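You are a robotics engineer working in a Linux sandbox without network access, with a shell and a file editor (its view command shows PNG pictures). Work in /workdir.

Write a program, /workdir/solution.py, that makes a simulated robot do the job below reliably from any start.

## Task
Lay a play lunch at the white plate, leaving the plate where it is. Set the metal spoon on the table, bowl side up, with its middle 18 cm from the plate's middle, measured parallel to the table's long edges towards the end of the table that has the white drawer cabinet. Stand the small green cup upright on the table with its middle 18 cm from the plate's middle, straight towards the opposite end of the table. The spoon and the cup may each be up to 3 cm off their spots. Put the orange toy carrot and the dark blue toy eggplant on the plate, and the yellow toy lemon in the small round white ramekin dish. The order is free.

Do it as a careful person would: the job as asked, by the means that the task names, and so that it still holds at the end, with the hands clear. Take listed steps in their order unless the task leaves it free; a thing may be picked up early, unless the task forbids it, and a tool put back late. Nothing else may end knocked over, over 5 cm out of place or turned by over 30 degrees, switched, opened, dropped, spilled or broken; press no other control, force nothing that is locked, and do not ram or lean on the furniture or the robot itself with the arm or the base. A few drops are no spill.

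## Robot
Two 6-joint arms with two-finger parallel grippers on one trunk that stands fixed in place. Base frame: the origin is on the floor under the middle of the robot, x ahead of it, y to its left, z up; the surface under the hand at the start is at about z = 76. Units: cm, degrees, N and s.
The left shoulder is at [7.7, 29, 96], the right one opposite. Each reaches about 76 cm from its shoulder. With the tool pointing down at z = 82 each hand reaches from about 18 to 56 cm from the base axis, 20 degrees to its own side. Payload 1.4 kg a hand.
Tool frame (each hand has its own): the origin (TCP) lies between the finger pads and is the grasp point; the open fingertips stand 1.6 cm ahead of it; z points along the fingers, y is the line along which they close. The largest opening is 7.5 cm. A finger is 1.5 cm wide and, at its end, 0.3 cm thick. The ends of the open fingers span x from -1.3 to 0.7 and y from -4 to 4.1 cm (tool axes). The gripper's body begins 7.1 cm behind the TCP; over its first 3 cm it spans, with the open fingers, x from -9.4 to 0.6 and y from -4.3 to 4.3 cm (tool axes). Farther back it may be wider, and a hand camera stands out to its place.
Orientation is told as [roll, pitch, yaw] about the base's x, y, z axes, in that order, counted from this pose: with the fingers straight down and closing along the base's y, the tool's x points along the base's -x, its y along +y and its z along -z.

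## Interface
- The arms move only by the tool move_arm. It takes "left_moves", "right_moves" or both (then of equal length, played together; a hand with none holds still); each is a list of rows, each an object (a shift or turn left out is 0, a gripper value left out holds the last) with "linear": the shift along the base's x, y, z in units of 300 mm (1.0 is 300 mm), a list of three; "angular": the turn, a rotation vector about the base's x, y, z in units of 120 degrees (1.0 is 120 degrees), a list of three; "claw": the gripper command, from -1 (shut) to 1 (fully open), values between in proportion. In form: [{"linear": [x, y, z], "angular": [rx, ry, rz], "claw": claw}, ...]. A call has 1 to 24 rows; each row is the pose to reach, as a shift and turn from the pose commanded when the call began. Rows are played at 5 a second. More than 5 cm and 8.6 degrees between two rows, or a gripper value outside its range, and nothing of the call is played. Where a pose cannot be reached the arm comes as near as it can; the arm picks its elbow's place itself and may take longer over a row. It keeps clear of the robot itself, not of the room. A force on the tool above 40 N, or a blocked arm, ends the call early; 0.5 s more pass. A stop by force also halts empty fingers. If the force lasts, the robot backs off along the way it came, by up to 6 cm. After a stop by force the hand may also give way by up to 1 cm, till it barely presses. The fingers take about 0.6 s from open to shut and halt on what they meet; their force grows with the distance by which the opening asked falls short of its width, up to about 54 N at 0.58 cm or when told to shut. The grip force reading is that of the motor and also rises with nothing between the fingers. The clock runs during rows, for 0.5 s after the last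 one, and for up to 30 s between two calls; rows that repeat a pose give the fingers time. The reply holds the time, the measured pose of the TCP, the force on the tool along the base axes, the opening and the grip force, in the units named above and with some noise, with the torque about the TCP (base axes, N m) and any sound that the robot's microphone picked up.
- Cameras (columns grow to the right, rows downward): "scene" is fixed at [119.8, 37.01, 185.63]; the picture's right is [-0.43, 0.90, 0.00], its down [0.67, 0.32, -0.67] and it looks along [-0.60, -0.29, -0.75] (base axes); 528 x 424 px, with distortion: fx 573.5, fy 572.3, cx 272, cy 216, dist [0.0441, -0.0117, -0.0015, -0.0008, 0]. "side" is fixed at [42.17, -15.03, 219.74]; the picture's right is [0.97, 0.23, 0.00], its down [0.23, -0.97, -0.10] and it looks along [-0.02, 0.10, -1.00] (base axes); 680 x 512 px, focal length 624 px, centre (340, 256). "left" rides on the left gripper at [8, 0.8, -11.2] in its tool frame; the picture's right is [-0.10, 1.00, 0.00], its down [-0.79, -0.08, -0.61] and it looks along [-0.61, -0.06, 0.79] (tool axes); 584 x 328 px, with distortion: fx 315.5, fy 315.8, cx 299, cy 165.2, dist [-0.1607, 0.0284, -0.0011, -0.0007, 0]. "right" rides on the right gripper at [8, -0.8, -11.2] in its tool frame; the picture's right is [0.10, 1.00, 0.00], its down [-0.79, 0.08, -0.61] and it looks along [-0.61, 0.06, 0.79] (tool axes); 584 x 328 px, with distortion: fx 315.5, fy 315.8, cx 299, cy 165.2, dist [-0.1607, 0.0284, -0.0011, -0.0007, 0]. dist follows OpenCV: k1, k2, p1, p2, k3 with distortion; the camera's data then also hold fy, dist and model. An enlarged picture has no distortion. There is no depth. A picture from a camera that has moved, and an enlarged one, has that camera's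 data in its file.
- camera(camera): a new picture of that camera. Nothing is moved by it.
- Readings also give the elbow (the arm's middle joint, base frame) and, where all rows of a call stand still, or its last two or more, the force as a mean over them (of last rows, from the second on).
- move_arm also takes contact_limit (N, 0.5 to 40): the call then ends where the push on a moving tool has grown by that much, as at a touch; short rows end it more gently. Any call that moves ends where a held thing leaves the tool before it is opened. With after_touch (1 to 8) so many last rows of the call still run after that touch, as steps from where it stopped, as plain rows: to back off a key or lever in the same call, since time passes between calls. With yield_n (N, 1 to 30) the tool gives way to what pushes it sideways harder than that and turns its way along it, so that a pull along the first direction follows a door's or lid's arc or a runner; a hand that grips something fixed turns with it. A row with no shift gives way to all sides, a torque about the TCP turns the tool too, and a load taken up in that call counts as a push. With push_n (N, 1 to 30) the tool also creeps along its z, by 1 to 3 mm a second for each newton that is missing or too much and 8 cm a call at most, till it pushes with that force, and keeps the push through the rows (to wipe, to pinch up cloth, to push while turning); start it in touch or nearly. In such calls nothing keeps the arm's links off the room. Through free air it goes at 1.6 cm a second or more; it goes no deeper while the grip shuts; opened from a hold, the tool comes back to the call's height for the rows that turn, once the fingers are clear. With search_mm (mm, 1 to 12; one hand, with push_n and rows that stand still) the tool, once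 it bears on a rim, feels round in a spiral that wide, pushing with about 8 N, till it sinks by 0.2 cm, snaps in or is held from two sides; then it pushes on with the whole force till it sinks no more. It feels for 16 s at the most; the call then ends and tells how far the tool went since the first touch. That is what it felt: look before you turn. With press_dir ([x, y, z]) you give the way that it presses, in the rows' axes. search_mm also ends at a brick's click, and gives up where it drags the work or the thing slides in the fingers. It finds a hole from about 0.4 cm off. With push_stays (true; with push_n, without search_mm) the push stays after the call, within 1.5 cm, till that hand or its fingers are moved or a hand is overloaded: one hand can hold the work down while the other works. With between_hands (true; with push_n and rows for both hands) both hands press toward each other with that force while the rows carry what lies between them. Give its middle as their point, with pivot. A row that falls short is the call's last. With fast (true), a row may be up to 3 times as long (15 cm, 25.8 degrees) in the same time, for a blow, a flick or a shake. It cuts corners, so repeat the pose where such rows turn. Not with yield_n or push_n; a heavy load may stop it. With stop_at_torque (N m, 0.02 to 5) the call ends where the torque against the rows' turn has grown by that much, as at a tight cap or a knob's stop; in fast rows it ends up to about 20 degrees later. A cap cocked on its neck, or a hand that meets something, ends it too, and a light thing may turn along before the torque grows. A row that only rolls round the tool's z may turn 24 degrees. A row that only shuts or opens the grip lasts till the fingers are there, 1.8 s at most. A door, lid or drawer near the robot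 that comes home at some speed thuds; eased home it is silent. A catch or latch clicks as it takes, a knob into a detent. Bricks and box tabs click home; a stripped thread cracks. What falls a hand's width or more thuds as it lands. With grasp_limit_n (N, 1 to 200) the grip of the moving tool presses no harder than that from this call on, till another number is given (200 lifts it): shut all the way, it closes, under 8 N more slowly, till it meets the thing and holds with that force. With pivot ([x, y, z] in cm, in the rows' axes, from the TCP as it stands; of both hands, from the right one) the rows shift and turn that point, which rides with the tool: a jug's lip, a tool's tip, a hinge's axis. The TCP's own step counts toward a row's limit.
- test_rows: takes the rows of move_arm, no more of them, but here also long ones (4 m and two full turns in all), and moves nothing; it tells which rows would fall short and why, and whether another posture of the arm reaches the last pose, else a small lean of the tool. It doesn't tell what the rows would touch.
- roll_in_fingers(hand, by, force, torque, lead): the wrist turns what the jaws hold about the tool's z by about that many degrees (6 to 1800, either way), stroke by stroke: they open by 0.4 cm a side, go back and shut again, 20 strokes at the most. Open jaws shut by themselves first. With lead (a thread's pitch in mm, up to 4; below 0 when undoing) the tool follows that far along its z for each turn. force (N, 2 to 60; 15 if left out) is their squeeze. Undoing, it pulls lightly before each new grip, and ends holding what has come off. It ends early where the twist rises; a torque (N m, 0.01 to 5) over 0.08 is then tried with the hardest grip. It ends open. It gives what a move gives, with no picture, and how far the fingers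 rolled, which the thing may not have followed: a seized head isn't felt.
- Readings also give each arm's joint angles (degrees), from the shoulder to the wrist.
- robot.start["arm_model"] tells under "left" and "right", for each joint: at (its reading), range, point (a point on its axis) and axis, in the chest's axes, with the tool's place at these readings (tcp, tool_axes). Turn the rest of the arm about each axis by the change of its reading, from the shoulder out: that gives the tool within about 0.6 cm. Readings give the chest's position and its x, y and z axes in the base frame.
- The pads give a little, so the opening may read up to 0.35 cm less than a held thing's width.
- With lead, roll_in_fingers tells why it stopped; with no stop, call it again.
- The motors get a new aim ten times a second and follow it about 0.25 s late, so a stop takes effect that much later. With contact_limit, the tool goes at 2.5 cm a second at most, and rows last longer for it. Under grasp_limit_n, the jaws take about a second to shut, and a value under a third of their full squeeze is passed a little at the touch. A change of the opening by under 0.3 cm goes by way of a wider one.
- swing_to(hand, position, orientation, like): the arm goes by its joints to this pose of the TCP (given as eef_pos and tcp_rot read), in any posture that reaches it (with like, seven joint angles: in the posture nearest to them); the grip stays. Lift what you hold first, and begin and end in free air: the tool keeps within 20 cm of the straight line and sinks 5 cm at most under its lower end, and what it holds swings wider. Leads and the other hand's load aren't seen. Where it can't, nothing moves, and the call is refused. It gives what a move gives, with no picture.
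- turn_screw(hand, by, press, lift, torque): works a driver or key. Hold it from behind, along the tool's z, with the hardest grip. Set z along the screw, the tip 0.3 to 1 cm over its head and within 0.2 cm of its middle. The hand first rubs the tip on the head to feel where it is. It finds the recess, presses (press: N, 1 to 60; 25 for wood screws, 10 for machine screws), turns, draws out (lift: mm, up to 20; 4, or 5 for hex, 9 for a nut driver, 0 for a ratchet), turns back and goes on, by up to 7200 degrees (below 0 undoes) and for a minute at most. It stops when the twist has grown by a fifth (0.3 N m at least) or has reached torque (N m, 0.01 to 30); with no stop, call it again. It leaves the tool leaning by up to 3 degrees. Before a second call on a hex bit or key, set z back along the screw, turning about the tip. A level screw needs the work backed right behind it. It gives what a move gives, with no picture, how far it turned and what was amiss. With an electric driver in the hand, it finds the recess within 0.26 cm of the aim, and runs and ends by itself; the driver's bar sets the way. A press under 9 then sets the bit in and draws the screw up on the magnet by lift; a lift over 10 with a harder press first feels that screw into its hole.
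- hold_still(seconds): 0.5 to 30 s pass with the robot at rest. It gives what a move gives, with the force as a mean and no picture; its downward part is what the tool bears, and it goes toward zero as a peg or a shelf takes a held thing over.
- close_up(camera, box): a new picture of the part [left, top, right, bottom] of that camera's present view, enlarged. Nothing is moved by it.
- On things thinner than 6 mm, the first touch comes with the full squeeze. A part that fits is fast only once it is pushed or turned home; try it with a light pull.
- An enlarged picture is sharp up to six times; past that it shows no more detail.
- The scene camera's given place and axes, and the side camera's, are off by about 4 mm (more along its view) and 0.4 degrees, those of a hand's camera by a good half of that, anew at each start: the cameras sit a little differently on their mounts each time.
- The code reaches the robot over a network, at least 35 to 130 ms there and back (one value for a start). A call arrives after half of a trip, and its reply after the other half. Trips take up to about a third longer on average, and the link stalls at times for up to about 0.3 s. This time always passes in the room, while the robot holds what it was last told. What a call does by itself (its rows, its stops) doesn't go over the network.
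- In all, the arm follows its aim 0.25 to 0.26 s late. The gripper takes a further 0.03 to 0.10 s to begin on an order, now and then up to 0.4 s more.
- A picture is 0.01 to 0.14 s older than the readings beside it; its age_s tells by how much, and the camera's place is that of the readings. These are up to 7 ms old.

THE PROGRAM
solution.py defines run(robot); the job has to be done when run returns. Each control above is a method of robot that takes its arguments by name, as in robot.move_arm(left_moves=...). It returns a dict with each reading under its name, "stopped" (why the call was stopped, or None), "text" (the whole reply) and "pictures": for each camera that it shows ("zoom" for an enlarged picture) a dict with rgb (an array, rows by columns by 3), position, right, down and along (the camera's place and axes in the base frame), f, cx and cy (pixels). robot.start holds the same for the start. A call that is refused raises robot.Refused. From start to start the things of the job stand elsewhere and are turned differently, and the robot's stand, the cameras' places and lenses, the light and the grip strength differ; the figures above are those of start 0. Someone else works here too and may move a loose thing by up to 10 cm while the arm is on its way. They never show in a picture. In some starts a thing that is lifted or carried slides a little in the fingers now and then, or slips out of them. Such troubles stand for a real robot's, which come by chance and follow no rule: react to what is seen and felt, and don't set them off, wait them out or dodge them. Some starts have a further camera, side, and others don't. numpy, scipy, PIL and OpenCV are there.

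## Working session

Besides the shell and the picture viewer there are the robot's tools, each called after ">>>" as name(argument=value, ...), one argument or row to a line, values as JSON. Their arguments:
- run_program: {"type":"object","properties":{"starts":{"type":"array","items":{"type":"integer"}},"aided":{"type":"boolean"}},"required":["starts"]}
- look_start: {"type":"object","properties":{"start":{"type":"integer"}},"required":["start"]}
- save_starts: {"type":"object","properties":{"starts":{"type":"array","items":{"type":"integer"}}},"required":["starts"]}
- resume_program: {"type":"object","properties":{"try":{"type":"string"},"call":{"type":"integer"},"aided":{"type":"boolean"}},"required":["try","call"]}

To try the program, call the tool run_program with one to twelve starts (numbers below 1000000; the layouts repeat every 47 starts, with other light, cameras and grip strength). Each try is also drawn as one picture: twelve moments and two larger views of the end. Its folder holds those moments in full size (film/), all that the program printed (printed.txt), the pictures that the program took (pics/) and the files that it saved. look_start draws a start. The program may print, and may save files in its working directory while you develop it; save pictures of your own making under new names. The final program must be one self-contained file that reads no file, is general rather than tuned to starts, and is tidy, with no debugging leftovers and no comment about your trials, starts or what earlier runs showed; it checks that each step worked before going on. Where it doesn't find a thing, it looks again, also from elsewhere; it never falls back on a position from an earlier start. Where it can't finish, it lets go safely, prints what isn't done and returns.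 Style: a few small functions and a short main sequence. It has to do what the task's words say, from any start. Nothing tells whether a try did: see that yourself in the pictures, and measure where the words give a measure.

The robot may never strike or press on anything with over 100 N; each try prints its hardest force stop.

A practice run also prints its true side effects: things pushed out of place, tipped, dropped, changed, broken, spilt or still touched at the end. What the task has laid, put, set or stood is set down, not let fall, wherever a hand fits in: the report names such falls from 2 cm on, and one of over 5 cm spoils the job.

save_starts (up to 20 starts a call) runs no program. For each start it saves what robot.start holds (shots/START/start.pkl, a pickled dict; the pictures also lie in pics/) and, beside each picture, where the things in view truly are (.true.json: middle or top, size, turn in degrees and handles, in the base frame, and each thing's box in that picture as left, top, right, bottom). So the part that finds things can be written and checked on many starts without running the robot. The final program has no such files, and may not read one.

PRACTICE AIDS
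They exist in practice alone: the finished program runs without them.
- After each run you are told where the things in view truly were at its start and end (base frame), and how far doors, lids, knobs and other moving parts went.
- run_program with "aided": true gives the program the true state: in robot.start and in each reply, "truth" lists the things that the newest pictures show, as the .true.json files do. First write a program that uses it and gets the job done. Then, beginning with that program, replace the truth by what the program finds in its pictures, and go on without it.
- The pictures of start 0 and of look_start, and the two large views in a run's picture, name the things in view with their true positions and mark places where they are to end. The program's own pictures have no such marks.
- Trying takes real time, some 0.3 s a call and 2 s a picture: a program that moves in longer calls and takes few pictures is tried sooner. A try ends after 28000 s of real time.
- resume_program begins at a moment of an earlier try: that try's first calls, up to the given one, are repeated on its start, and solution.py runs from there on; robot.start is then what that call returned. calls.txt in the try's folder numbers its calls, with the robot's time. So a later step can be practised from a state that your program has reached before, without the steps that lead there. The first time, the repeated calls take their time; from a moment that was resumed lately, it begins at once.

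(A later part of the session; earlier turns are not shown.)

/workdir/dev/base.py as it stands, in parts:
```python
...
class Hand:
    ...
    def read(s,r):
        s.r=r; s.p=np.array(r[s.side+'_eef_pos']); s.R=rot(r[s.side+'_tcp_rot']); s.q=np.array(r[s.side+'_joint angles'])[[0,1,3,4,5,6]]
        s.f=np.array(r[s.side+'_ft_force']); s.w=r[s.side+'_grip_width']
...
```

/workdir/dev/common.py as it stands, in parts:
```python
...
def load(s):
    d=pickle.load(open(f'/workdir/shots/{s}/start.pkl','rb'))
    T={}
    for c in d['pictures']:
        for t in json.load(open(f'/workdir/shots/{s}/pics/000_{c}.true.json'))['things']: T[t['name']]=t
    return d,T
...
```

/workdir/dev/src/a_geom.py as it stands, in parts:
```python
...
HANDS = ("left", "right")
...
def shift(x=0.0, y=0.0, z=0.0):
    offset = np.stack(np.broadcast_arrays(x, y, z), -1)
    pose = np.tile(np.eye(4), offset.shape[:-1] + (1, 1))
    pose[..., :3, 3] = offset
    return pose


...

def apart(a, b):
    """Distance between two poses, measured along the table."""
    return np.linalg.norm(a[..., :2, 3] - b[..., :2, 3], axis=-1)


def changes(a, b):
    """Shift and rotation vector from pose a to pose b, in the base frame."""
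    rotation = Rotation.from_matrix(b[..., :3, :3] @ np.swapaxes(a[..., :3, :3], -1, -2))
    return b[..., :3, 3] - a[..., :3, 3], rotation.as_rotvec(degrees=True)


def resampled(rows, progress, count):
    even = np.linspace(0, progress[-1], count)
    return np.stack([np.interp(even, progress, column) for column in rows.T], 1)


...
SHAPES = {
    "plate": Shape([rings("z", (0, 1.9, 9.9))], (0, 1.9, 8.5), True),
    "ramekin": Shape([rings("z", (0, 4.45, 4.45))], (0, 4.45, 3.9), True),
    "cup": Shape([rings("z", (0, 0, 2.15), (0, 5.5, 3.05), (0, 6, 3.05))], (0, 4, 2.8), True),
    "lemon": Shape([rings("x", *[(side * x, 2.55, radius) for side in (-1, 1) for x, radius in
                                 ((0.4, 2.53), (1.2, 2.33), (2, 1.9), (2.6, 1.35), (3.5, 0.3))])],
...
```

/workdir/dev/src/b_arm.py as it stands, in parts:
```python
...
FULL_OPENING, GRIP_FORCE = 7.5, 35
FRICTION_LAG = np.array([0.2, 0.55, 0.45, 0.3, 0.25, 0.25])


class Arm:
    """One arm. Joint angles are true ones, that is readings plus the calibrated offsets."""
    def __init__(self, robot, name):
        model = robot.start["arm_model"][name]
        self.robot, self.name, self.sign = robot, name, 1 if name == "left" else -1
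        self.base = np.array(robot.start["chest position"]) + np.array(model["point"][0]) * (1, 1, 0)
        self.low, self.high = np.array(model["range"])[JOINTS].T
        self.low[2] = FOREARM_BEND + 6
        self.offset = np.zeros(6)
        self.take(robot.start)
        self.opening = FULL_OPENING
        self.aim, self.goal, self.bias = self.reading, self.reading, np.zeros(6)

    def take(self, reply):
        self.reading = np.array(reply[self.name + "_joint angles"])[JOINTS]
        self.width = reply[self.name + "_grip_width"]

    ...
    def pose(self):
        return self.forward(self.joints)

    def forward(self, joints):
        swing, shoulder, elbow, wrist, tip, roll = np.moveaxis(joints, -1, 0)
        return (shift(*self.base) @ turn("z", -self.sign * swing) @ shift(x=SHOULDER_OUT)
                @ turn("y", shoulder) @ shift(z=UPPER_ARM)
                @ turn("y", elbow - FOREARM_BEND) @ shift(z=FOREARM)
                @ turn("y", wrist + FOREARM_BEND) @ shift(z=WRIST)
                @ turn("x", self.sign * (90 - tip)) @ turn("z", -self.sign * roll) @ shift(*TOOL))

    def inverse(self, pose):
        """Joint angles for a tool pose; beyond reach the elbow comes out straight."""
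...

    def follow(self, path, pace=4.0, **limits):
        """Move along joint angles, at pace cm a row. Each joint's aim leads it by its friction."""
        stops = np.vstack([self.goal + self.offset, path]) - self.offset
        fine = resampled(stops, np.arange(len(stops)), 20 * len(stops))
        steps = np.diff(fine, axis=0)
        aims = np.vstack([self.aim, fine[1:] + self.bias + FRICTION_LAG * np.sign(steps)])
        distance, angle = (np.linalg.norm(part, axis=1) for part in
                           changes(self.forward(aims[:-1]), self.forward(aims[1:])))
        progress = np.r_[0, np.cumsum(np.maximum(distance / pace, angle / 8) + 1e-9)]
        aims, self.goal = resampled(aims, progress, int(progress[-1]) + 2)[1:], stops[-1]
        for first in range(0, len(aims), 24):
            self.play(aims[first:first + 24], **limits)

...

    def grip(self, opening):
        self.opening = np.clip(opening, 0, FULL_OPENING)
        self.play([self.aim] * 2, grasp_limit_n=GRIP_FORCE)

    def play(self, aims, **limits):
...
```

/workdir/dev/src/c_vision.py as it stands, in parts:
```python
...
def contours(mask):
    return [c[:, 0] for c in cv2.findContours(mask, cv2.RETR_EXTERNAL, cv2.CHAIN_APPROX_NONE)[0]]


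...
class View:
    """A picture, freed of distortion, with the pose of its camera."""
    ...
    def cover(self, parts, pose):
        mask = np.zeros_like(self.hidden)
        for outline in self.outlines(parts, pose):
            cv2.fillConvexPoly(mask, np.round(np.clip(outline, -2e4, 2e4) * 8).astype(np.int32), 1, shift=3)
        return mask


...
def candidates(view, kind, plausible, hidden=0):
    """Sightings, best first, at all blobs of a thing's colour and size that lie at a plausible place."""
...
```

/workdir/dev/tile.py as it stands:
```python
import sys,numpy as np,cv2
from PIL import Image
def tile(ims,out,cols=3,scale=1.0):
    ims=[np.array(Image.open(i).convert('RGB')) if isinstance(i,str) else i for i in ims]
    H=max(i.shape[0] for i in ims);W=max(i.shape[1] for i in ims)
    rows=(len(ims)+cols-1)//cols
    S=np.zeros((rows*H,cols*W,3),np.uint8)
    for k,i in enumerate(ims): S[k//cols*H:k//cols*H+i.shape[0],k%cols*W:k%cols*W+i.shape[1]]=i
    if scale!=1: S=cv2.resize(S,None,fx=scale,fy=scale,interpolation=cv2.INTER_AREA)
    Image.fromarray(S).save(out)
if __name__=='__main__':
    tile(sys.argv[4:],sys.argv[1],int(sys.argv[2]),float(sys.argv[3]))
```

>>> run_program(
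  starts=[0,3,11,20,6,10,12,27],
  aided=true,
)

```text
start 0: the program ran to its end; ended at 61 s after 56 calls; force stops 0; side effects: none; picture: runs/007_start0/film.png
truly, at the start (base frame, cm): spoon middle [27.5, -14.7, 76.9], turned -30.0 degrees; work table top [80.0, -25.0, 76.0], turned -90.0 degrees; small play cup middle [38.2, 32.8, 79.0], turned 3.0 degrees; toy carrot middle [30.0, 13.8, 78.0], turned -17.0 degrees; side plate middle [50.9, 11.9, 77.0], turned -90.0 degrees; toy eggplant middle [27.1, 26.2, 77.6], turned 48.0 degrees; toy lemon middle [39.6, -35.5, 78.5], turned -78.0 degrees; ramekin middle [57.1, -35.5, 78.3], turned 142.0 degrees
truly, at the end (base frame, cm): spoon middle [27.5, -14.7, 76.9], turned -30.0 degrees; work table top [80.0, -25.0, 76.0], turned -90.0 degrees; small play cup middle [38.2, 32.8, 79.0], turned 3.0 degrees; toy carrot middle [30.0, 13.8, 78.0], turned -17.0 degrees; side plate middle [50.9, 11.9, 77.0], turned -90.0 degrees; toy eggplant middle [27.1, 26.2, 77.6], turned 48.0 degrees; toy lemon middle [39.6, -35.5, 78.5], turned -78.0 degrees; ramekin middle [57.1, -35.5, 78.3], turned 142.0 degrees; recorder power switch middle [27.9, -87.9, 82.4], turned to -11.0 degrees (shut -11.0, open 11.0); memory stick middle [33.9, -87.9, 83.9], turned -90.0 degrees
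truly, parts that move: recorder power switch turns from -11 (shut) to 11 (open) degrees: -11 at the start, -11 to -11 on the way, -11 at the end
real 66 cpu 2 calls 68

start 3: the program ran to its end; ended at 49 s after 48 calls; force stops 0; side effects: none; picture: runs/007_start3/film.png
truly, at the start (base frame, cm): spoon middle [38.0, 17.3, 76.9], turned 15.0 degrees; work table top [81.3, 46.0, 76.0], turned -45.0 degrees; small play cup middle [12.4, 51.2, 79.0], turned 172.0 degrees; toy carrot middle [23.5, 28.7, 78.0], turned 73.0 degrees; side plate middle [51.3, 50.8, 77.0], turned -45.0 degrees; toy eggplant middle [20.2, 43.1, 77.6], turned -169.0 degrees; toy lemon middle [47.7, 3.8, 78.5], turned 140.0 degrees; ramekin middle [68.9, 16.6, 78.3], turned -59.0 degrees
truly, at the end (base frame, cm): spoon middle [38.0, 17.3, 76.9], turned 15.0 degrees; work table top [81.3, 46.0, 76.0], turned -45.0 degrees; small play cup middle [12.4, 51.2, 79.0], turned 172.0 degrees; toy carrot middle [23.5, 28.7, 78.0], turned 73.0 degrees; side plate middle [51.3, 50.8, 77.0], turned -45.0 degrees; toy eggplant middle [20.2, 43.1, 77.6], turned -169.0 degrees; toy lemon middle [47.7, 3.8, 78.5], turned 140.0 degrees; ramekin middle [68.9, 16.6, 78.3], turned -59.0 degrees
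real 46 cpu 2 calls 60

start 11: the program ran to its end; ended at 55 s after 51 calls; force stops 0; side effects: none; picture: runs/007_start11/film.png
truly, at the start (base frame, cm): spoon middle [29.0, -34.1, 76.9], turned -75.0 degrees; work table top [42.4, -77.8, 76.0], turned -135.0 degrees; small play cup middle [45.4, 1.3, 79.0], turned -41.0 degrees; toy carrot middle [32.8, -11.8, 78.0], turned -133.0 degrees; side plate middle [49.9, -51.5, 77.0], turned -135.0 degrees; toy eggplant middle [41.9, -13.8, 77.6], turned 23.0 degrees; toy lemon middle [-1.6, -53.8, 78.5], turned -141.0 degrees; ramekin middle [2.6, -65.5, 78.3], turned -172.0 degrees
truly, at the end (base frame, cm): spoon middle [29.0, -34.1, 76.9], turned -75.0 degrees; work table top [42.4, -77.8, 76.0], turned -135.0 degrees; small play cup middle [45.4, 1.3, 79.0], turned -41.0 degrees; toy carrot middle [32.8, -11.8, 78.0], turned -133.0 degrees; side plate middle [49.9, -51.5, 77.0], turned -135.0 degrees; toy eggplant middle [41.9, -13.8, 77.6], turned 23.0 degrees; toy lemon middle [-1.6, -53.8, 78.5], turned -141.0 degrees; ramekin middle [2.6, -65.5, 78.3], turned -172.0 degrees
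real 51 cpu 2 calls 63

start 20: the program ran to its end; ended at 52 s after 48 calls; force stops 0; side effects: none; picture: runs/007_start20/film.png
truly, at the start (base frame, cm): spoon middle [50.1, -17.9, 76.9], turned -30.0 degrees; work table top [90.0, -25.0, 76.0], turned -90.0 degrees; small play cup middle [38.3, 26.9, 79.0], turned -138.0 degrees; toy carrot middle [34.4, 0.5, 78.0], turned -161.0 degrees; side plate middle [75.5, -2.4, 77.0], turned -90.0 degrees; toy eggplant middle [43.3, 9.7, 77.6], turned -38.0 degrees; toy lemon middle [39.4, -30.2, 78.5], turned 122.0 degrees; ramekin middle [52.1, -33.6, 78.3], turned -108.0 degrees
truly, at the end (base frame, cm): spoon middle [50.1, -17.9, 76.9], turned -30.0 degrees; work table top [90.0, -25.0, 76.0], turned -90.0 degrees; small play cup middle [38.3, 26.9, 79.0], turned -138.0 degrees; toy carrot middle [34.4, 0.5, 78.0], turned -161.0 degrees; side plate middle [75.5, -2.4, 77.0], turned -90.0 degrees; toy eggplant middle [43.3, 9.7, 77.6], turned -38.0 degrees; toy lemon middle [39.4, -30.2, 78.5], turned 122.0 degrees; ramekin middle [52.1, -33.6, 78.3], turned -108.0 degrees
real 51 cpu 2 calls 60

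start 6: the program ran to its end; ended at 52 s after 48 calls; force stops 0; side effects: none; picture: runs/007_start6/film.png
truly, at the start (base frame, cm): spoon middle [47.9, -6.0, 76.9], turned -30.0 degrees; work table top [85.0, -20.0, 76.0], turned -90.0 degrees; small play cup middle [43.6, 35.5, 79.0], turned 138.0 degrees; toy carrot middle [27.6, 12.1, 78.0], turned -82.0 degrees; side plate middle [60.2, 13.4, 77.0], turned -90.0 degrees; toy eggplant middle [37.5, 12.9, 77.6], turned 77.0 degrees; toy lemon middle [31.3, -35.6, 78.5], turned 167.0 degrees; ramekin middle [49.0, -21.2, 78.3], turned 106.0 degrees; recorder power switch middle [32.9, -82.9, 82.4], turned to -11.0 degrees (shut -11.0, open 11.0); memory stick middle [38.9, -82.9, 83.9], turned -90.0 degrees
truly, at the end (base frame, cm): spoon middle [47.9, -6.0, 76.9], turned -30.0 degrees; work table top [85.0, -20.0, 76.0], turned -90.0 degrees; small play cup middle [43.6, 35.5, 79.0], turned 138.0 degrees; toy carrot middle [27.6, 12.1, 78.0], turned -82.0 degrees; side plate middle [60.2, 13.4, 77.0], turned -90.0 degrees; toy eggplant middle [37.5, 12.9, 77.6], turned 77.0 degrees; toy lemon middle [31.3, -35.6, 78.5], turned 167.0 degrees; ramekin middle [49.0, -21.2, 78.3], turned 106.0 degrees; recorder power switch middle [32.9, -82.9, 82.4], turned to -11.0 degrees (shut -11.0, open 11.0); memory stick middle [38.9, -82.9, 83.9], turned -90.0 degrees
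truly, parts that move: recorder power switch turns from -11 (shut) to 11 (open) degrees: -11 at the start, -11 to -11 on the way, -11 at the end; tilt lock knob turns from 0 (shut) to 90 (open) degrees: 0 at the start, 0 to 0 on the way, 0 at the end
real 47 cpu 2 calls 60

start 10: the program ran to its end; ended at 55 s after 49 calls; force stops 0; side effects: none; picture: runs/007_start10/film.png
truly, at the start (base frame, cm): spoon middle [31.5, -0.9, 76.9], turned -30.0 degrees; work table top [85.0, -20.0, 76.0], turned -90.0 degrees; small play cup middle [46.1, 40.0, 79.0], turned 28.0 degrees; toy carrot middle [27.7, 19.8, 78.0], turned 83.0 degrees; side plate middle [68.2, 11.7, 77.0], turned -90.0 degrees; toy eggplant middle [36.5, 33.7, 77.6], turned -99.0 degrees; toy lemon middle [34.5, -33.4, 78.5], turned -20.0 degrees; ramekin middle [46.5, -28.6, 78.3], turned -44.0 degrees
truly, at the end (base frame, cm): spoon middle [31.5, -0.9, 76.9], turned -30.0 degrees; work table top [85.0, -20.0, 76.0], turned -90.0 degrees; small play cup middle [46.1, 40.0, 79.0], turned 28.0 degrees; toy carrot middle [27.7, 19.8, 78.0], turned 83.0 degrees; side plate middle [68.2, 11.7, 77.0], turned -90.0 degrees; toy eggplant middle [36.5, 33.7, 77.6], turned -99.0 degrees; toy lemon middle [34.5, -33.4, 78.5], turned -20.0 degrees; ramekin middle [46.5, -28.6, 78.3], turned -44.0 degrees; recorder power switch middle [32.9, -82.9, 82.4], turned to -11.0 degrees (shut -11.0, open 11.0); memory stick middle [38.9, -82.9, 83.9], turned -90.0 degrees
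truly, parts that move: recorder power switch turns from -11 (shut) to 11 (open) degrees: -11 at the start, -11 to -11 on the way, -11 at the end
real 61 cpu 2 calls 61

start 12: the program ran to its end; ended at 50 s after 44 calls; force stops 0; side effects: none; picture: runs/007_start12/film.png
truly, at the start (base frame, cm): spoon middle [26.2, -16.4, 76.9], turned -30.0 degrees; work table top [80.0, -30.0, 76.0], turned -90.0 degrees; small play cup middle [44.1, 19.0, 79.0], turned 83.0 degrees; toy carrot middle [24.0, 0.4, 78.0], turned -92.0 degrees; side plate middle [53.9, -6.3, 77.0], turned -90.0 degrees; toy eggplant middle [36.5, -1.2, 77.6], turned 109.0 degrees; toy lemon middle [24.9, -39.7, 78.5], turned -95.0 degrees; ramekin middle [36.1, -33.0, 78.3], turned 99.0 degrees
truly, at the end (base frame, cm): spoon middle [26.2, -16.4, 76.9], turned -30.0 degrees; work table top [80.0, -30.0, 76.0], turned -90.0 degrees; small play cup middle [44.1, 19.0, 79.0], turned 83.0 degrees; toy carrot middle [24.0, 0.4, 78.0], turned -92.0 degrees; side plate middle [53.9, -6.3, 77.0], turned -90.0 degrees; toy eggplant middle [36.5, -1.2, 77.6], turned 109.0 degrees; toy lemon middle [24.9, -39.7, 78.5], turned -95.0 degrees; ramekin middle [36.1, -33.0, 78.3], turned 99.0 degrees
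real 57 cpu 2 calls 56

start 27: the program ran to its end; ended at 57 s after 48 calls; force stops 0; side effects: none; picture: runs/007_start27/film.png
truly, at the start (base frame, cm): spoon middle [30.4, -8.2, 76.9], turned -30.0 degrees; work table top [80.0, -25.0, 76.0], turned -90.0 degrees; small play cup middle [52.0, 25.9, 79.0], turned -161.0 degrees; toy carrot middle [28.3, 9.0, 78.0], turned -13.0 degrees; side plate middle [62.8, -5.5, 77.0], turned -90.0 degrees; toy eggplant middle [39.6, 25.6, 77.6], turned 175.0 degrees; toy lemon middle [32.1, -35.0, 78.5], turned 36.0 degrees; ramekin middle [46.4, -21.6, 78.3], turned 176.0 degrees
truly, at the end (base frame, cm): spoon middle [30.4, -8.2, 76.9], turned -30.0 degrees; work table top [80.0, -25.0, 76.0], turned -90.0 degrees; small play cup middle [52.0, 25.9, 79.0], turned -161.0 degrees; toy carrot middle [28.3, 9.0, 78.0], turned -13.0 degrees; side plate middle [62.8, -5.5, 77.0], turned -90.0 degrees; toy eggplant middle [39.6, 25.6, 77.6], turned 175.0 degrees; toy lemon middle [32.1, -35.0, 78.5], turned 36.0 degrees; ramekin middle [46.4, -21.6, 78.3], turned 176.0 degrees; recorder power switch middle [27.9, -87.9, 82.4], turned to -11.0 degrees (shut -11.0, open 11.0); memory stick middle [33.9, -87.9, 83.9], turned -90.0 degrees
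truly, parts that move: recorder power switch turns from -11 (shut) to 11 (open) degrees: -11 at the start, -11 to -11 on the way, -11 at the end
real 61 cpu 2 calls 60
```

```bash
cd /workdir/dev; cat > lg.py <<'E'
import pickle,cv2,numpy as np,glob,sys,time
from tile import tile
NAMES={'spoon':'spoon','cup':'small play cup','carrot':'toy carrot','plate':'side plate','eggplant':'toy eggplant','lemon':'toy lemon','ramekin':'ramekin'}
def readlog(run):
    L=pickle.load(open(f'/workdir/runs/{run}/log.pkl','rb'))
    for n,kw,r in L:
        for p in r.get('pictures',{}).values(): p['rgb']=cv2.imdecode(p['rgb'],1)
    return L
def source(*parts): return ''.join(open(f).read() for f in sorted(glob.glob('/workdir/dev/src/[a-y]_*.py')) if not parts or f.split('/')[-1][0] in parts)
class R:
    class Refused(Exception): pass
def yaw(p): return np.degrees(np.arctan2(p[1,0],p[0,0]))
E
python3 - <<'E'
from lg import *
L=readlog('007_start20')
ims=[r['pictures'][kw['camera']]['rgb'] for n,kw,r in L if n=='camera' and kw['camera'] in('left','right')]
tile(ims,'t.png',3,0.8)
np.set_printoptions(precision=2,suppress=True,linewidth=160)
for s in (0,20,6):
  for n,kw,r in readlog(f'007_start{s}'):
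    if kw.get('tag')=='settle': print(kw['e0'],kw['e1'],kw['bias'])
print([k for k in L[5][2]], L[3][2]['text'][:300])
E
```

```text
[ 0.22  0.43 -1.24 -0.    0.09  0.17] [-0.28 -0.17  0.46  0.1  -0.01  0.07] [-0.29 -0.22 -0.01  0.2   0.14  0.  ]
[-0.24 -0.15  0.62 -0.17 -0.08 -0.13] [-0.14  0.05 -0.18  0.13 -0.18 -0.03] [-0.17  0.04 -0.36  0.4   0.09 -0.12]
[ 0.21  0.23 -0.54 -0.4  -0.01  0.07] [ 0.11 -0.57  0.86 -1.3   0.09 -0.03] [-0.05 -0.52 -0.27 -0.3   0.14 -0.2 ]
[-0.15 -0.75  0.82 -0.77  0.22 -0.13] [-0.15  0.15  0.32 -0.47  0.32 -0.13] [-0.16 -0.01  0.2  -0.43  0.08 -0.09]
[-0.09  0.03 -0.21 -0.33  0.09  0.07] [ 0.11 -0.17 -0.71 -0.53  0.19 -0.13] [ 0.14 -0.3  -0.65 -0.19  0.04  0.  ]
[ 0.25  0.35 -0.96 -0.09  0.02 -0.03] [-0.05 -0.05 -0.06  0.41  0.12  0.07] [-0.11 -0.65  0.31 -0.1   0.03  0.03]
[ 0.01 -0.27 -0.01 -0.43 -0.11 -0.13] [ 0.01  0.23 -0.51  0.57 -0.01 -0.03] [-0.01  0.27  0.01  0.43  0.11  0.13]
[ 0.05  0.65 -0.06  0.51  0.32  0.17] [ 0.05 -0.35  0.74 -0.39 -0.28 -0.13] [-0.06 -0.37  0.07 -0.08 -0.21 -0.05]
[ 0.21 -0.07 -0.04 -0.2   0.09  0.37] [ 0.21 -0.07 -0.04 -0.2   0.09  0.37] [0. 0. 0. 0. 0. 0.]
[ 0.05  0.15  0.62 -0.47  0.02 -0.13] [ 0.05 -0.05  0.42 -0.57  0.22  0.27] [-0.09 -0.19  0.53 -0.43  0.04  0.2 ]
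[-0.04 -0.07  0.06  0.4  -0.01 -0.13] [-0.04 -0.07  0.06  0.4  -0.01 -0.13] [0. 0. 0. 0. 0. 0.]
[-0.11  0.25  0.32 -0.47 -0.28 -0.13] [-0.11  0.05 -0.08  0.13 -0.08 -0.33] [ 0.02 -0.24 -0.25  0.3  -0.15 -0.22]
[] taken
```

View /workdir/dev/t.png

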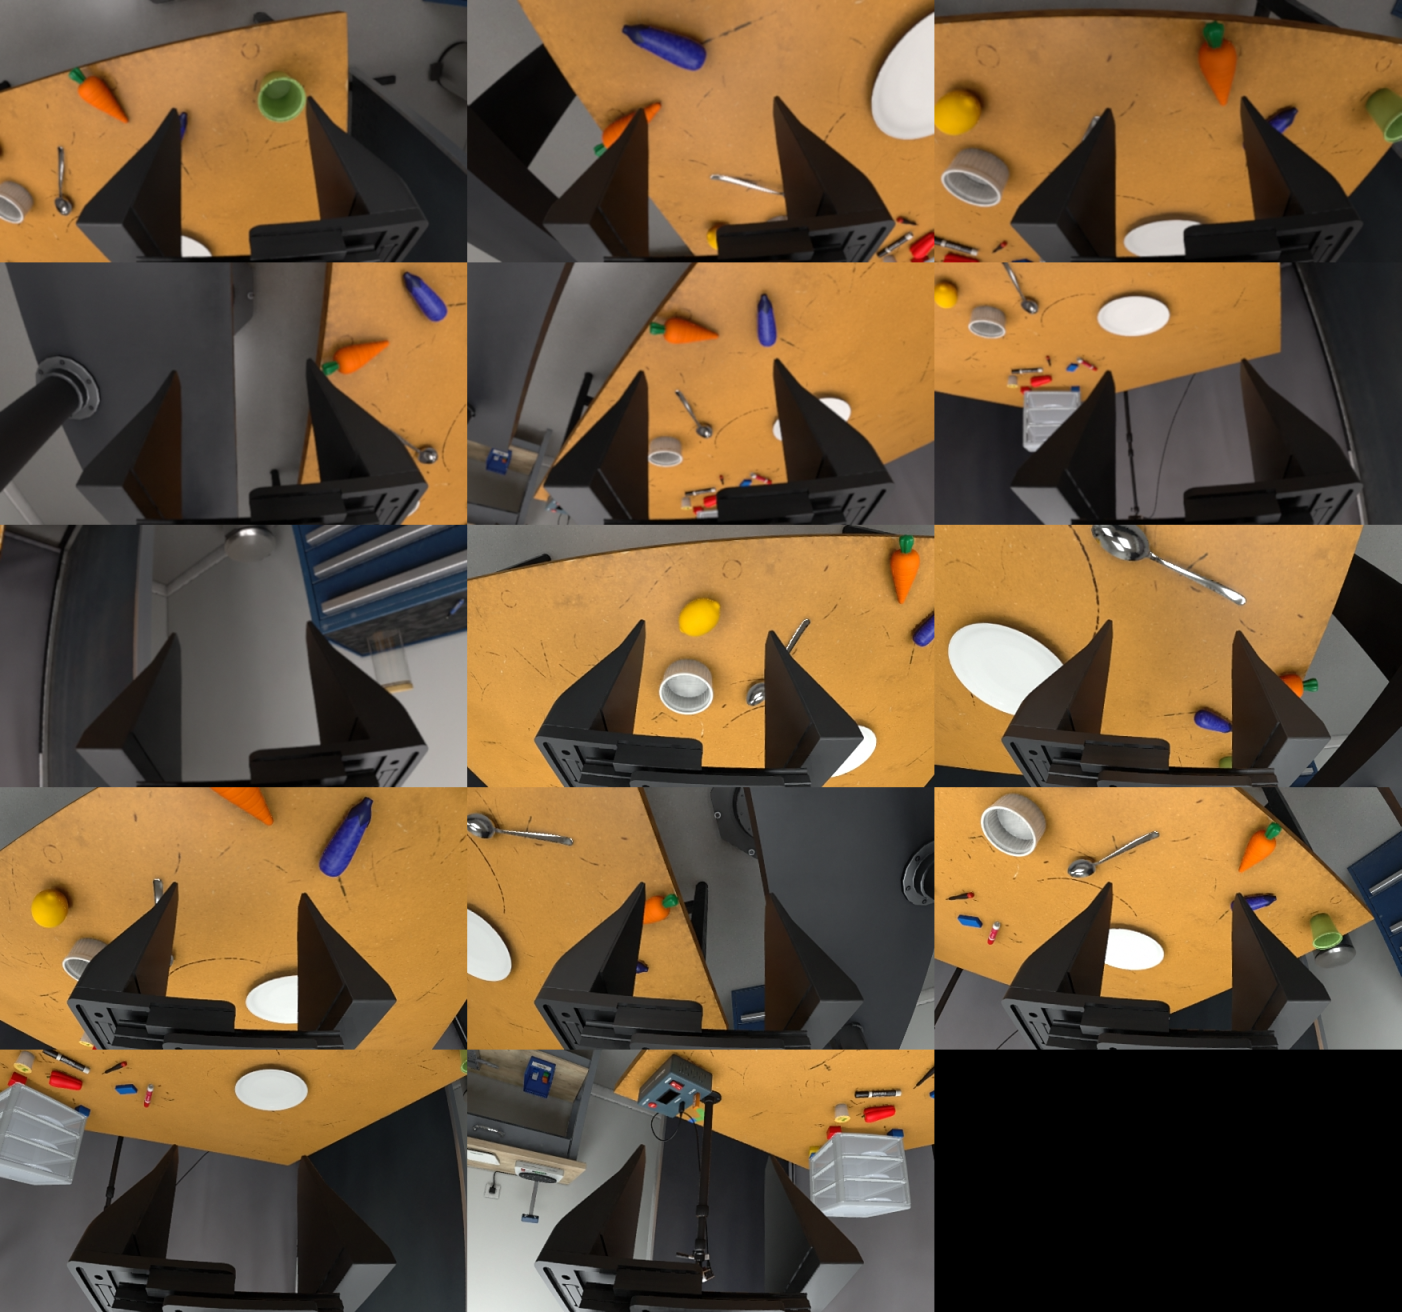

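```bash
cd /workdir/dev; cat > st.py <<'E'
from lg import *
exec(source('a','b'))
np.set_printoptions(precision=2,suppress=True,linewidth=200,floatmode='fixed')
L=readlog(sys.argv[1]);r=R();r.start=L[0][2]
A={n:Arm(r,n) for n in HANDS};C={n:A[n].pose for n in HANDS}
for n,kw,rep in L:
    if n=='move_arm':
        h='left' if 'left_moves' in kw else 'right';a=A[h];row=kw[h+'_moves'][-1]
        C[h]=C[h].copy();C[h][:3,3]+=np.array(row['linear'])*30;C[h][:3,:3]=Rotation.from_rotvec(np.array(row['angular'])*120,degrees=True).as_matrix()@C[h][:3,:3]
        q0=a.reading;a.take(rep);aim=a.inverse(C[h])
        if len(kw[h+'_moves'])==2 or a.reading[1]>35: print(h[0],len(kw[h+'_moves']),'moved',a.reading-q0,'aim-read',aim-a.reading,'pos',np.array(rep[h+'_eef_pos']))
E
python3 st.py 007_start20
```

```text
l 13 moved [ 15.80  37.20 -40.10  -4.60  -3.20 -79.00] aim-read [ 0.29  0.52 -0.24  0.03 -0.34 -0.32] pos [47.39  9.49 92.09]
l 2 moved [ 0.10  0.00  1.10  0.80 -0.20 -0.10] aim-read [ 0.27  0.50 -0.22  0.15 -0.23 -0.30] pos [46.67  9.76 91.57]
l 2 moved [ 0.10  0.10 -1.80 -0.80  0.30  0.00] aim-read [ 0.16  0.37 -0.21 -0.12  0.08 -0.27] pos [47.62  9.24 92.30]
l 2 moved [-0.30  0.00  1.80  0.70 -0.40  0.00] aim-read [-0.06 -0.85 -0.20  0.11 -0.21 -0.25] pos [46.80  9.82 91.54]
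l 2 moved [ 0.30 -0.30 -1.60 -0.90  0.40 -0.10] aim-read [ 0.23 -0.68 -0.38  0.03  0.10 -0.12] pos [47.59  9.26 92.44]
l 14 moved [ 23.30  -6.10  11.30  -4.50   9.00 133.10] aim-read [ 0.09 -1.20  0.76 -0.40  0.28  0.28] pos [30.41 -7.10 92.14]
l 2 moved [-0.30 -0.40  0.90  0.50  0.10  0.10] aim-read [-0.27 -1.14  0.82 -0.21  0.16  0.20] pos [30.29 -6.49 92.05]
r 13 moved [ 16.00  36.80 -39.80  -4.70  -3.50 -78.80] aim-read [ 0.19  0.82 -0.44  0.13 -0.14 -0.12] pos [ 50.73 -18.59  92.16]
r 2 moved [ 0.00  0.50 -0.50  1.00  0.10  0.10] aim-read [0.18 0.60 0.08 0.15 0.37 0.40] pos [ 50.51 -18.69  92.05]
r 14 moved [ 23.20  -6.20  12.00  -5.00   9.50 133.20] aim-read [ 0.14 -0.92  0.52 -0.38  0.04  0.20] pos [37.37  0.54 91.55]
r 2 moved [ 0.00 -1.00  0.80 -0.90 -0.60 -0.30] aim-read [ 0.10 -0.57 -0.22  0.01 -0.17 -0.17] pos [37.38  0.71 91.99]
```

```bash
cd /workdir/dev; python3 - <<'E'
p='/workdir/dev/src/b_arm.py';s=open(p).read()
i=s.index('    def follow(');j=s.index('    def grip(')
s=s[:i]+'''    def lead(self, steps):
        """How far the aim must run ahead of each joint to overcome its friction."""
        lag = np.clip(self.aim - self.reading, -1.3, 1.3)
        return np.where(lag * steps >= 0, lag, -0.7 * lag)

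    def follow(self, path, pace=4.0, **limits):
        """Move along a list of joint angles at pace cm a row."""
        stops = np.vstack([self.goal, np.array(path) - self.offset])
        fine = resampled(stops, np.arange(len(stops)), 20 * len(stops))
        aims = np.vstack([self.aim, fine[1:] + self.lead(np.diff(fine, axis=0))])
        distance, angle = changes(self.forward(aims[:-1]), self.forward(aims[1:]))
        progress = np.r_[0, np.cumsum(np.maximum(length(distance) / pace, length(angle) / 8) + 1e-9)]
        aims, self.goal = resampled(aims, progress, int(progress[-1]) + 2)[1:], stops[-1]
        for first in range(0, len(aims), 24):
            self.play(aims[first:first + 24], **limits)

    def settle(self, tolerance=0.2, **limits):
        """Soft joints stop short: correct the aim until the readings agree with the goal."""
        for _ in range(4):
            distance, angle = changes(self.forward(self.reading), self.forward(self.goal))
            if length(distance) < tolerance and length(angle) < 1:
                return
            error = self.goal - self.reading
            self.play([self.goal + self.lead(error * (abs(error) > 0.1))] * 2, **limits)

'''+s[j:]
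s=s.replace("self.aim, self.goal, self.bias = self.reading, self.reading, np.zeros(6)","self.aim = self.goal = self.reading").replace("FRICTION_LAG = np.array([0.2, 0.55, 0.45, 0.3, 0.25, 0.25])\n","")
open(p,'w').write(s)
p='/workdir/dev/src/a_geom.py';s=open(p).read()
s=s.replace('''def apart(a, b):''','''def length(vectors):
    return np.linalg.norm(vectors, axis=-1)


def apart(a, b):''').replace("np.linalg.norm(a[..., :2, 3] - b[..., :2, 3], axis=-1)","length(a[..., :2, 3] - b[..., :2, 3])")
open(p,'w').write(s)
E
cat > zv.py <<'E'
from lg import *
exec(source('a','b','c'))
def draw(v,rgb,kind,pose):
    im=rgb.copy()
    cv2.drawContours(im,[c[:,None] for c in contours(v.masks[kind])],-1,(255,0,255),1)
    if pose is not None: cv2.drawContours(im,[c[:,None] for c in contours(v.cover(SHAPES[kind].parts,pose))],-1,(0,255,255),1)
    return im
if __name__=='__main__':
  ims=[];kinds=sys.argv[1].split(',')
  for s in (0,3,11,20,6,10,12,27):
    L=readlog(f'007_start{s}');T={t['name']:t for t in L[0][2]['truth']};o=[]
    for i,(n,kw,r) in enumerate(L):
        if kw.get('tag')=='zoom':
            k=kw['kind'];p=L[i-1][2]['pictures']['zoom'];v=View('scene',p);t=T[NAMES[k]]
            t0=time.time();c=candidates(v,k,lambda p:apart(p,shift(*t['centre']))<12)
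            if not c: o.append(k[:3]+' NONE')
            else:
                e=c[0].pose[:2,3]-t['centre'][:2];dy=(yaw(c[0].pose)-t['yaw']+90)%180-90
                o.append(f"{k[:3]} {c[0].support:.2f} {e[0]:.1f},{e[1]:.1f}"+(f' Y{dy:.0f}' if not SHAPES[k].round else ''))
            if k in kinds:
                im=draw(v,p['rgb'],k,c[0].pose if c else None);H,W=im.shape[:2];ims.append(cv2.resize(im[H//8:-H//8,W//6:-W//6],(340,300)))
    print(s,p['rgb'].shape[:2],' | '.join(o))
  tile(ims,'t.png',4,1)
E
python3 zv.py spoon,eggplant
```

```text
0 (425, 528) spo NONE | cup 0.88 0.7,-0.8 | car 0.82 0.5,-0.8 Y-0 | pla 1.00 0.5,-0.9 | egg 0.94 0.6,-0.9 Y1 | lem 1.00 0.2,-1.1 Y0 | ram 1.00 0.1,-1.3
3 (425, 528) spo 0.96 1.9,-0.5 Y1 | cup 0.83 2.3,-0.8 | car 0.76 2.3,-0.9 Y2 | pla 1.00 1.3,-0.4 | egg 1.00 2.0,-0.7 Y-1 | lem 1.00 2.1,-0.3 Y-3 | ram 1.00 1.5,-0.2
11 (425, 528) spo 1.00 0.5,0.8 Y-1 | cup 0.85 0.7,0.7 | car 0.68 1.6,1.0 Y5 | pla 1.00 0.4,0.6 | egg 0.98 0.6,0.8 Y0 | lem 1.00 0.2,1.1 Y-1 | ram 1.00 -0.1,1.0
20 (425, 528) spo 1.00 -1.0,0.3 Y0 | cup 0.81 -1.4,0.7 | car 0.71 -1.1,0.4 Y-0 | pla 1.00 -1.0,0.6 | egg 0.85 -1.3,0.7 Y-1 | lem 0.92 -1.1,0.2 Y-7 | ram 1.00 -1.0,0.2
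6 (425, 528) spo 0.98 0.9,-0.7 Y0 | cup 0.78 1.0,-0.6 | car 0.64 1.7,0.4 Y8 | pla 1.00 0.7,-0.7 | egg 0.87 0.7,-0.7 Y0 | lem 1.00 0.8,-0.7 Y-1 | ram 1.00 0.6,-0.9
10 (425, 528) spo NONE | cup 0.89 0.1,0.5 | car 0.81 0.6,0.1 Y-2 | pla 1.00 0.0,0.6 | egg 0.82 0.2,0.5 Y-3 | lem 0.98 0.5,1.0 Y-0 | ram 1.00 0.3,0.8
12 (425, 528) spo NONE | cup 0.92 -1.1,1.3 | car 0.67 -1.1,1.5 Y-4 | pla 1.00 -1.1,1.1 | egg 0.94 -1.3,1.4 Y1 | lem 0.79 -1.3,1.0 Y-1 | ram 1.00 -1.4,1.2
27 (425, 528) spo 1.00 -0.8,-0.5 Y0 | cup 0.58 -1.0,-0.5 | car 0.65 -1.1,-0.6 Y0 | pla 1.00 -0.8,-0.4 | egg 0.93 -1.1,-0.5 Y2 | lem 0.85 -0.9,-0.7 Y-5 | ram 1.00 -0.8,-0.5
```

View /workdir/dev/t.png

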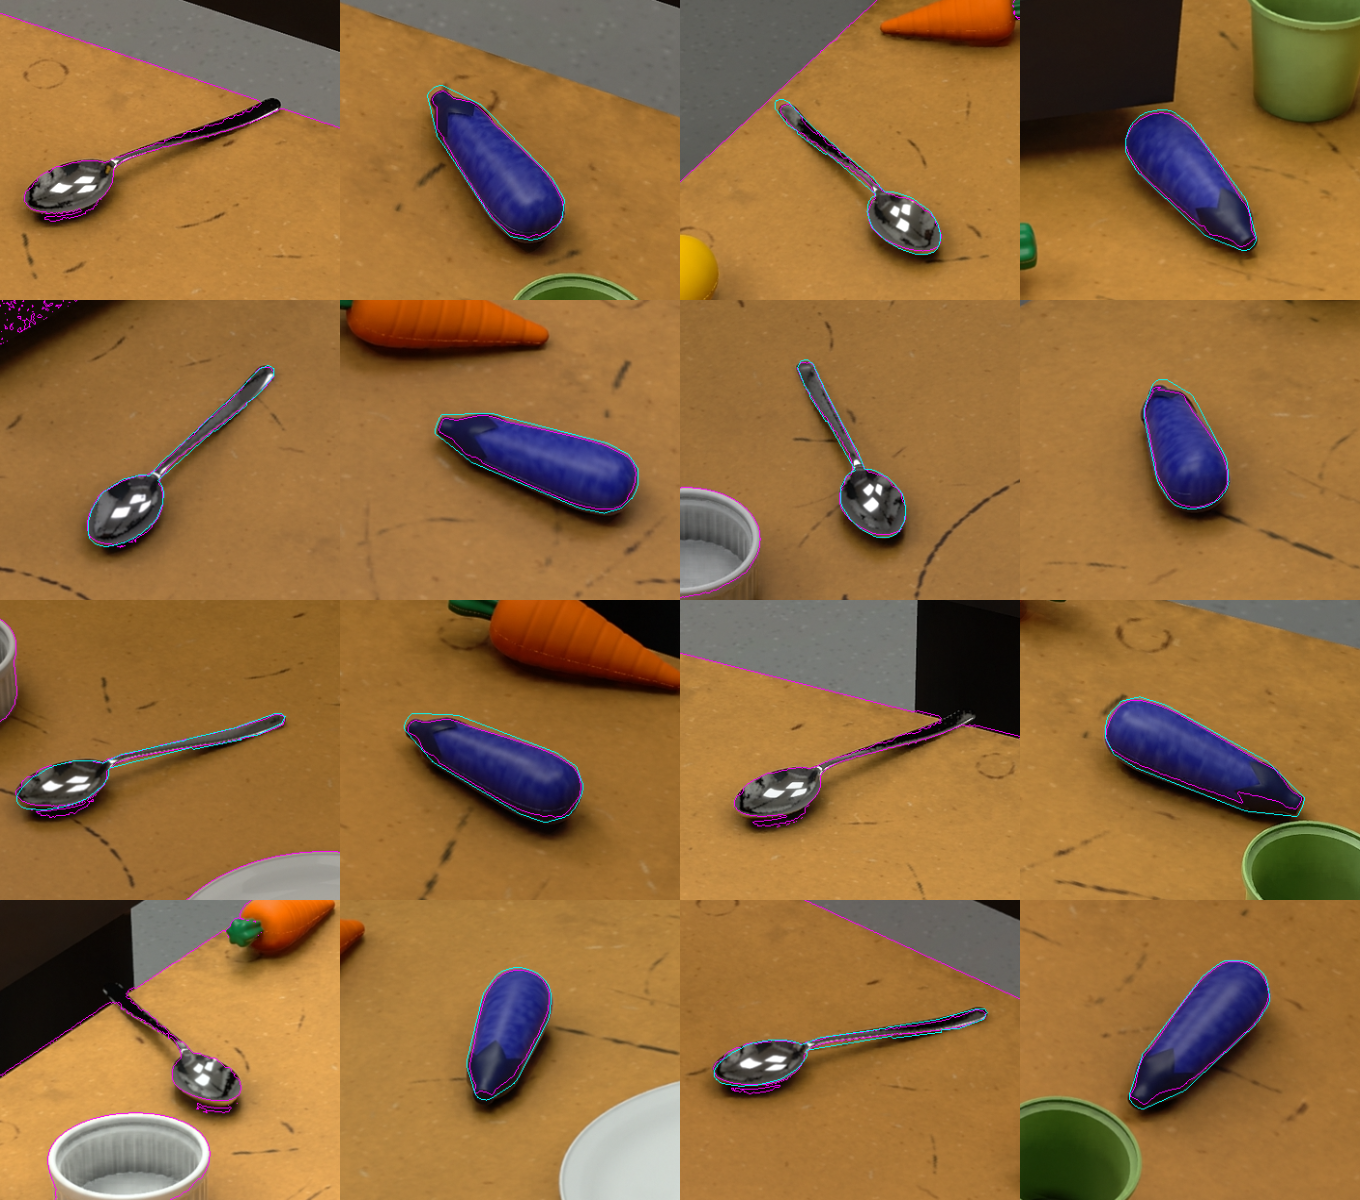

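```bash
cd /workdir/dev; python3 zv.py carrot,cup >/dev/null
```

```text
(no output)
```

View /workdir/dev/t.png

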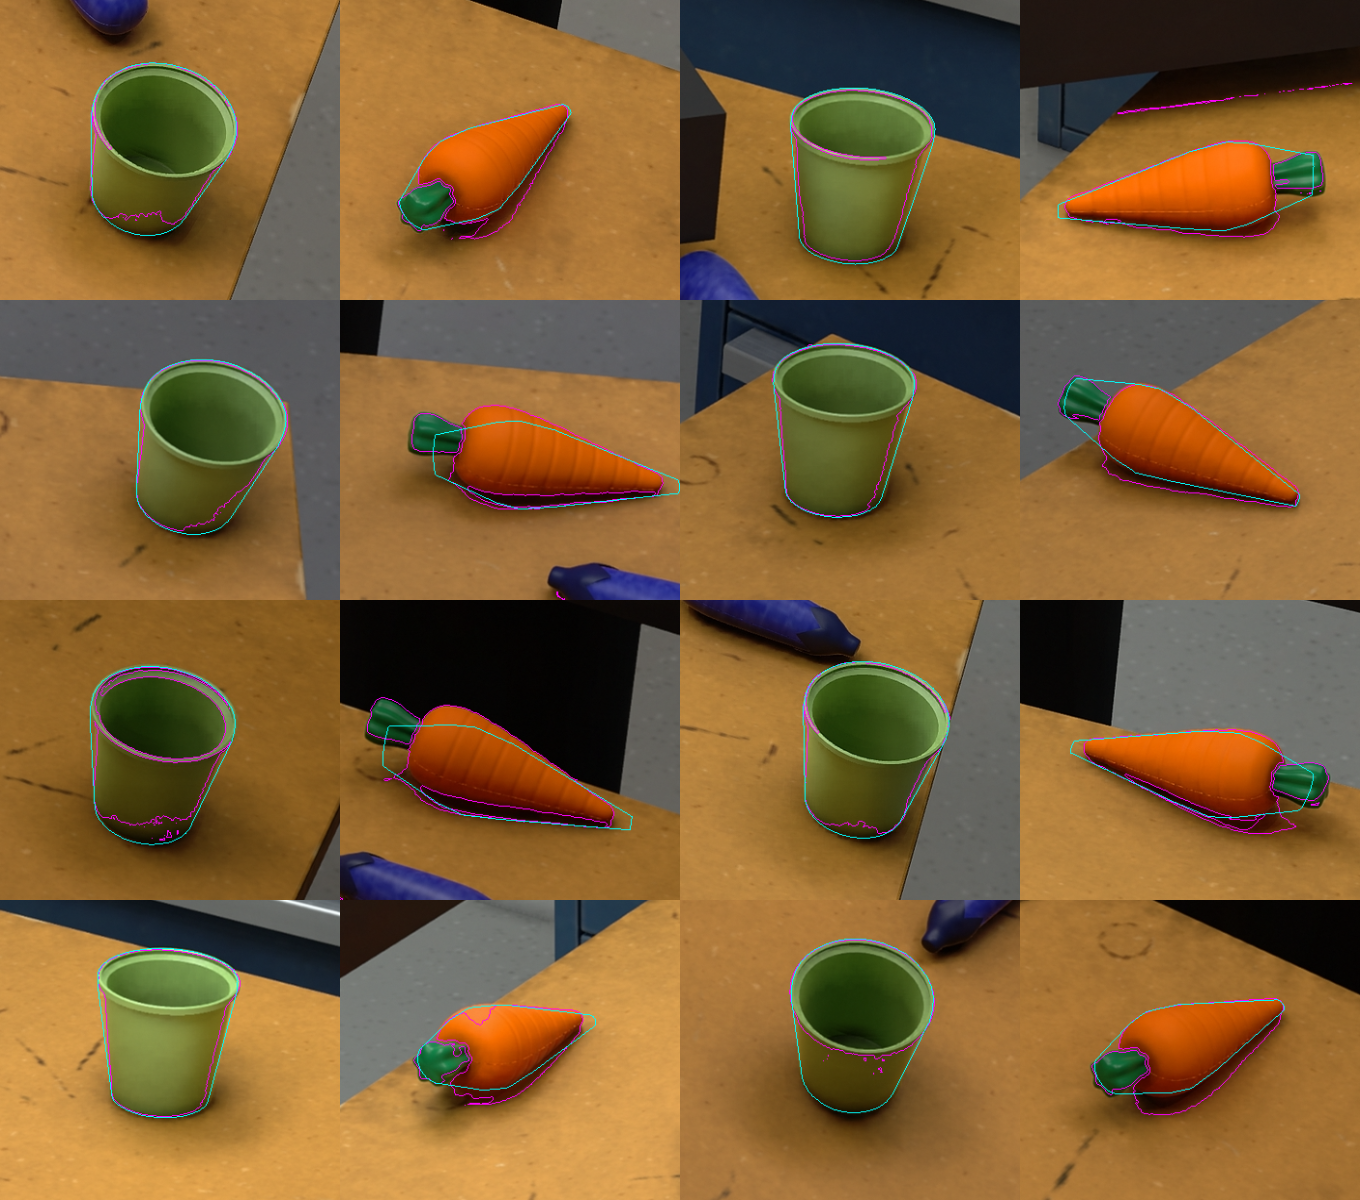

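```bash
cd /workdir/dev; cat > sc.py <<'E'
from lg import *
exec(source('a','b','c').replace("    grey = ","    global CH; CH=(red,blue,light,r,b)\n    grey = "))
import matplotlib; matplotlib.use('Agg'); import matplotlib.pyplot as plt
fig,ax=plt.subplots(3,3,figsize=(14,9));ax=ax.ravel()
for j,s in enumerate((0,3,11,20,6,10,12,27)):
    L=readlog(f'007_start{s}');T={t['name']:t for t in L[0][2]['truth']}
    for i,(n,kw,r) in enumerate(L):
        if kw.get('kind')=='carrot':
            p=L[i-1][2]['pictures']['zoom'];v=View('scene',p)
            _,d,_,(x,y)=cv2.minMaxLoc(cv2.distanceTransform(v.masks['carrot'],cv2.DIST_L2,3))
            for c,nm in zip(CH,'red blue light r'.split()): ax[j].plot(c[y-60:y+70,x+10],label=nm)
            ax[j].grid();ax[j].set_title(str(s))
ax[0].legend();plt.tight_layout();plt.savefig('t.png',dpi=80)
E
python3 sc.py
```

```text
Traceback (most recent call last):
  File "/workdir/dev/sc.py", line 3, in <module>
    import matplotlib; matplotlib.use('Agg'); import matplotlib.pyplot as plt
    ^^^^^^^^^^^^^^^^^
ModuleNotFoundError: No module named 'matplotlib'
```

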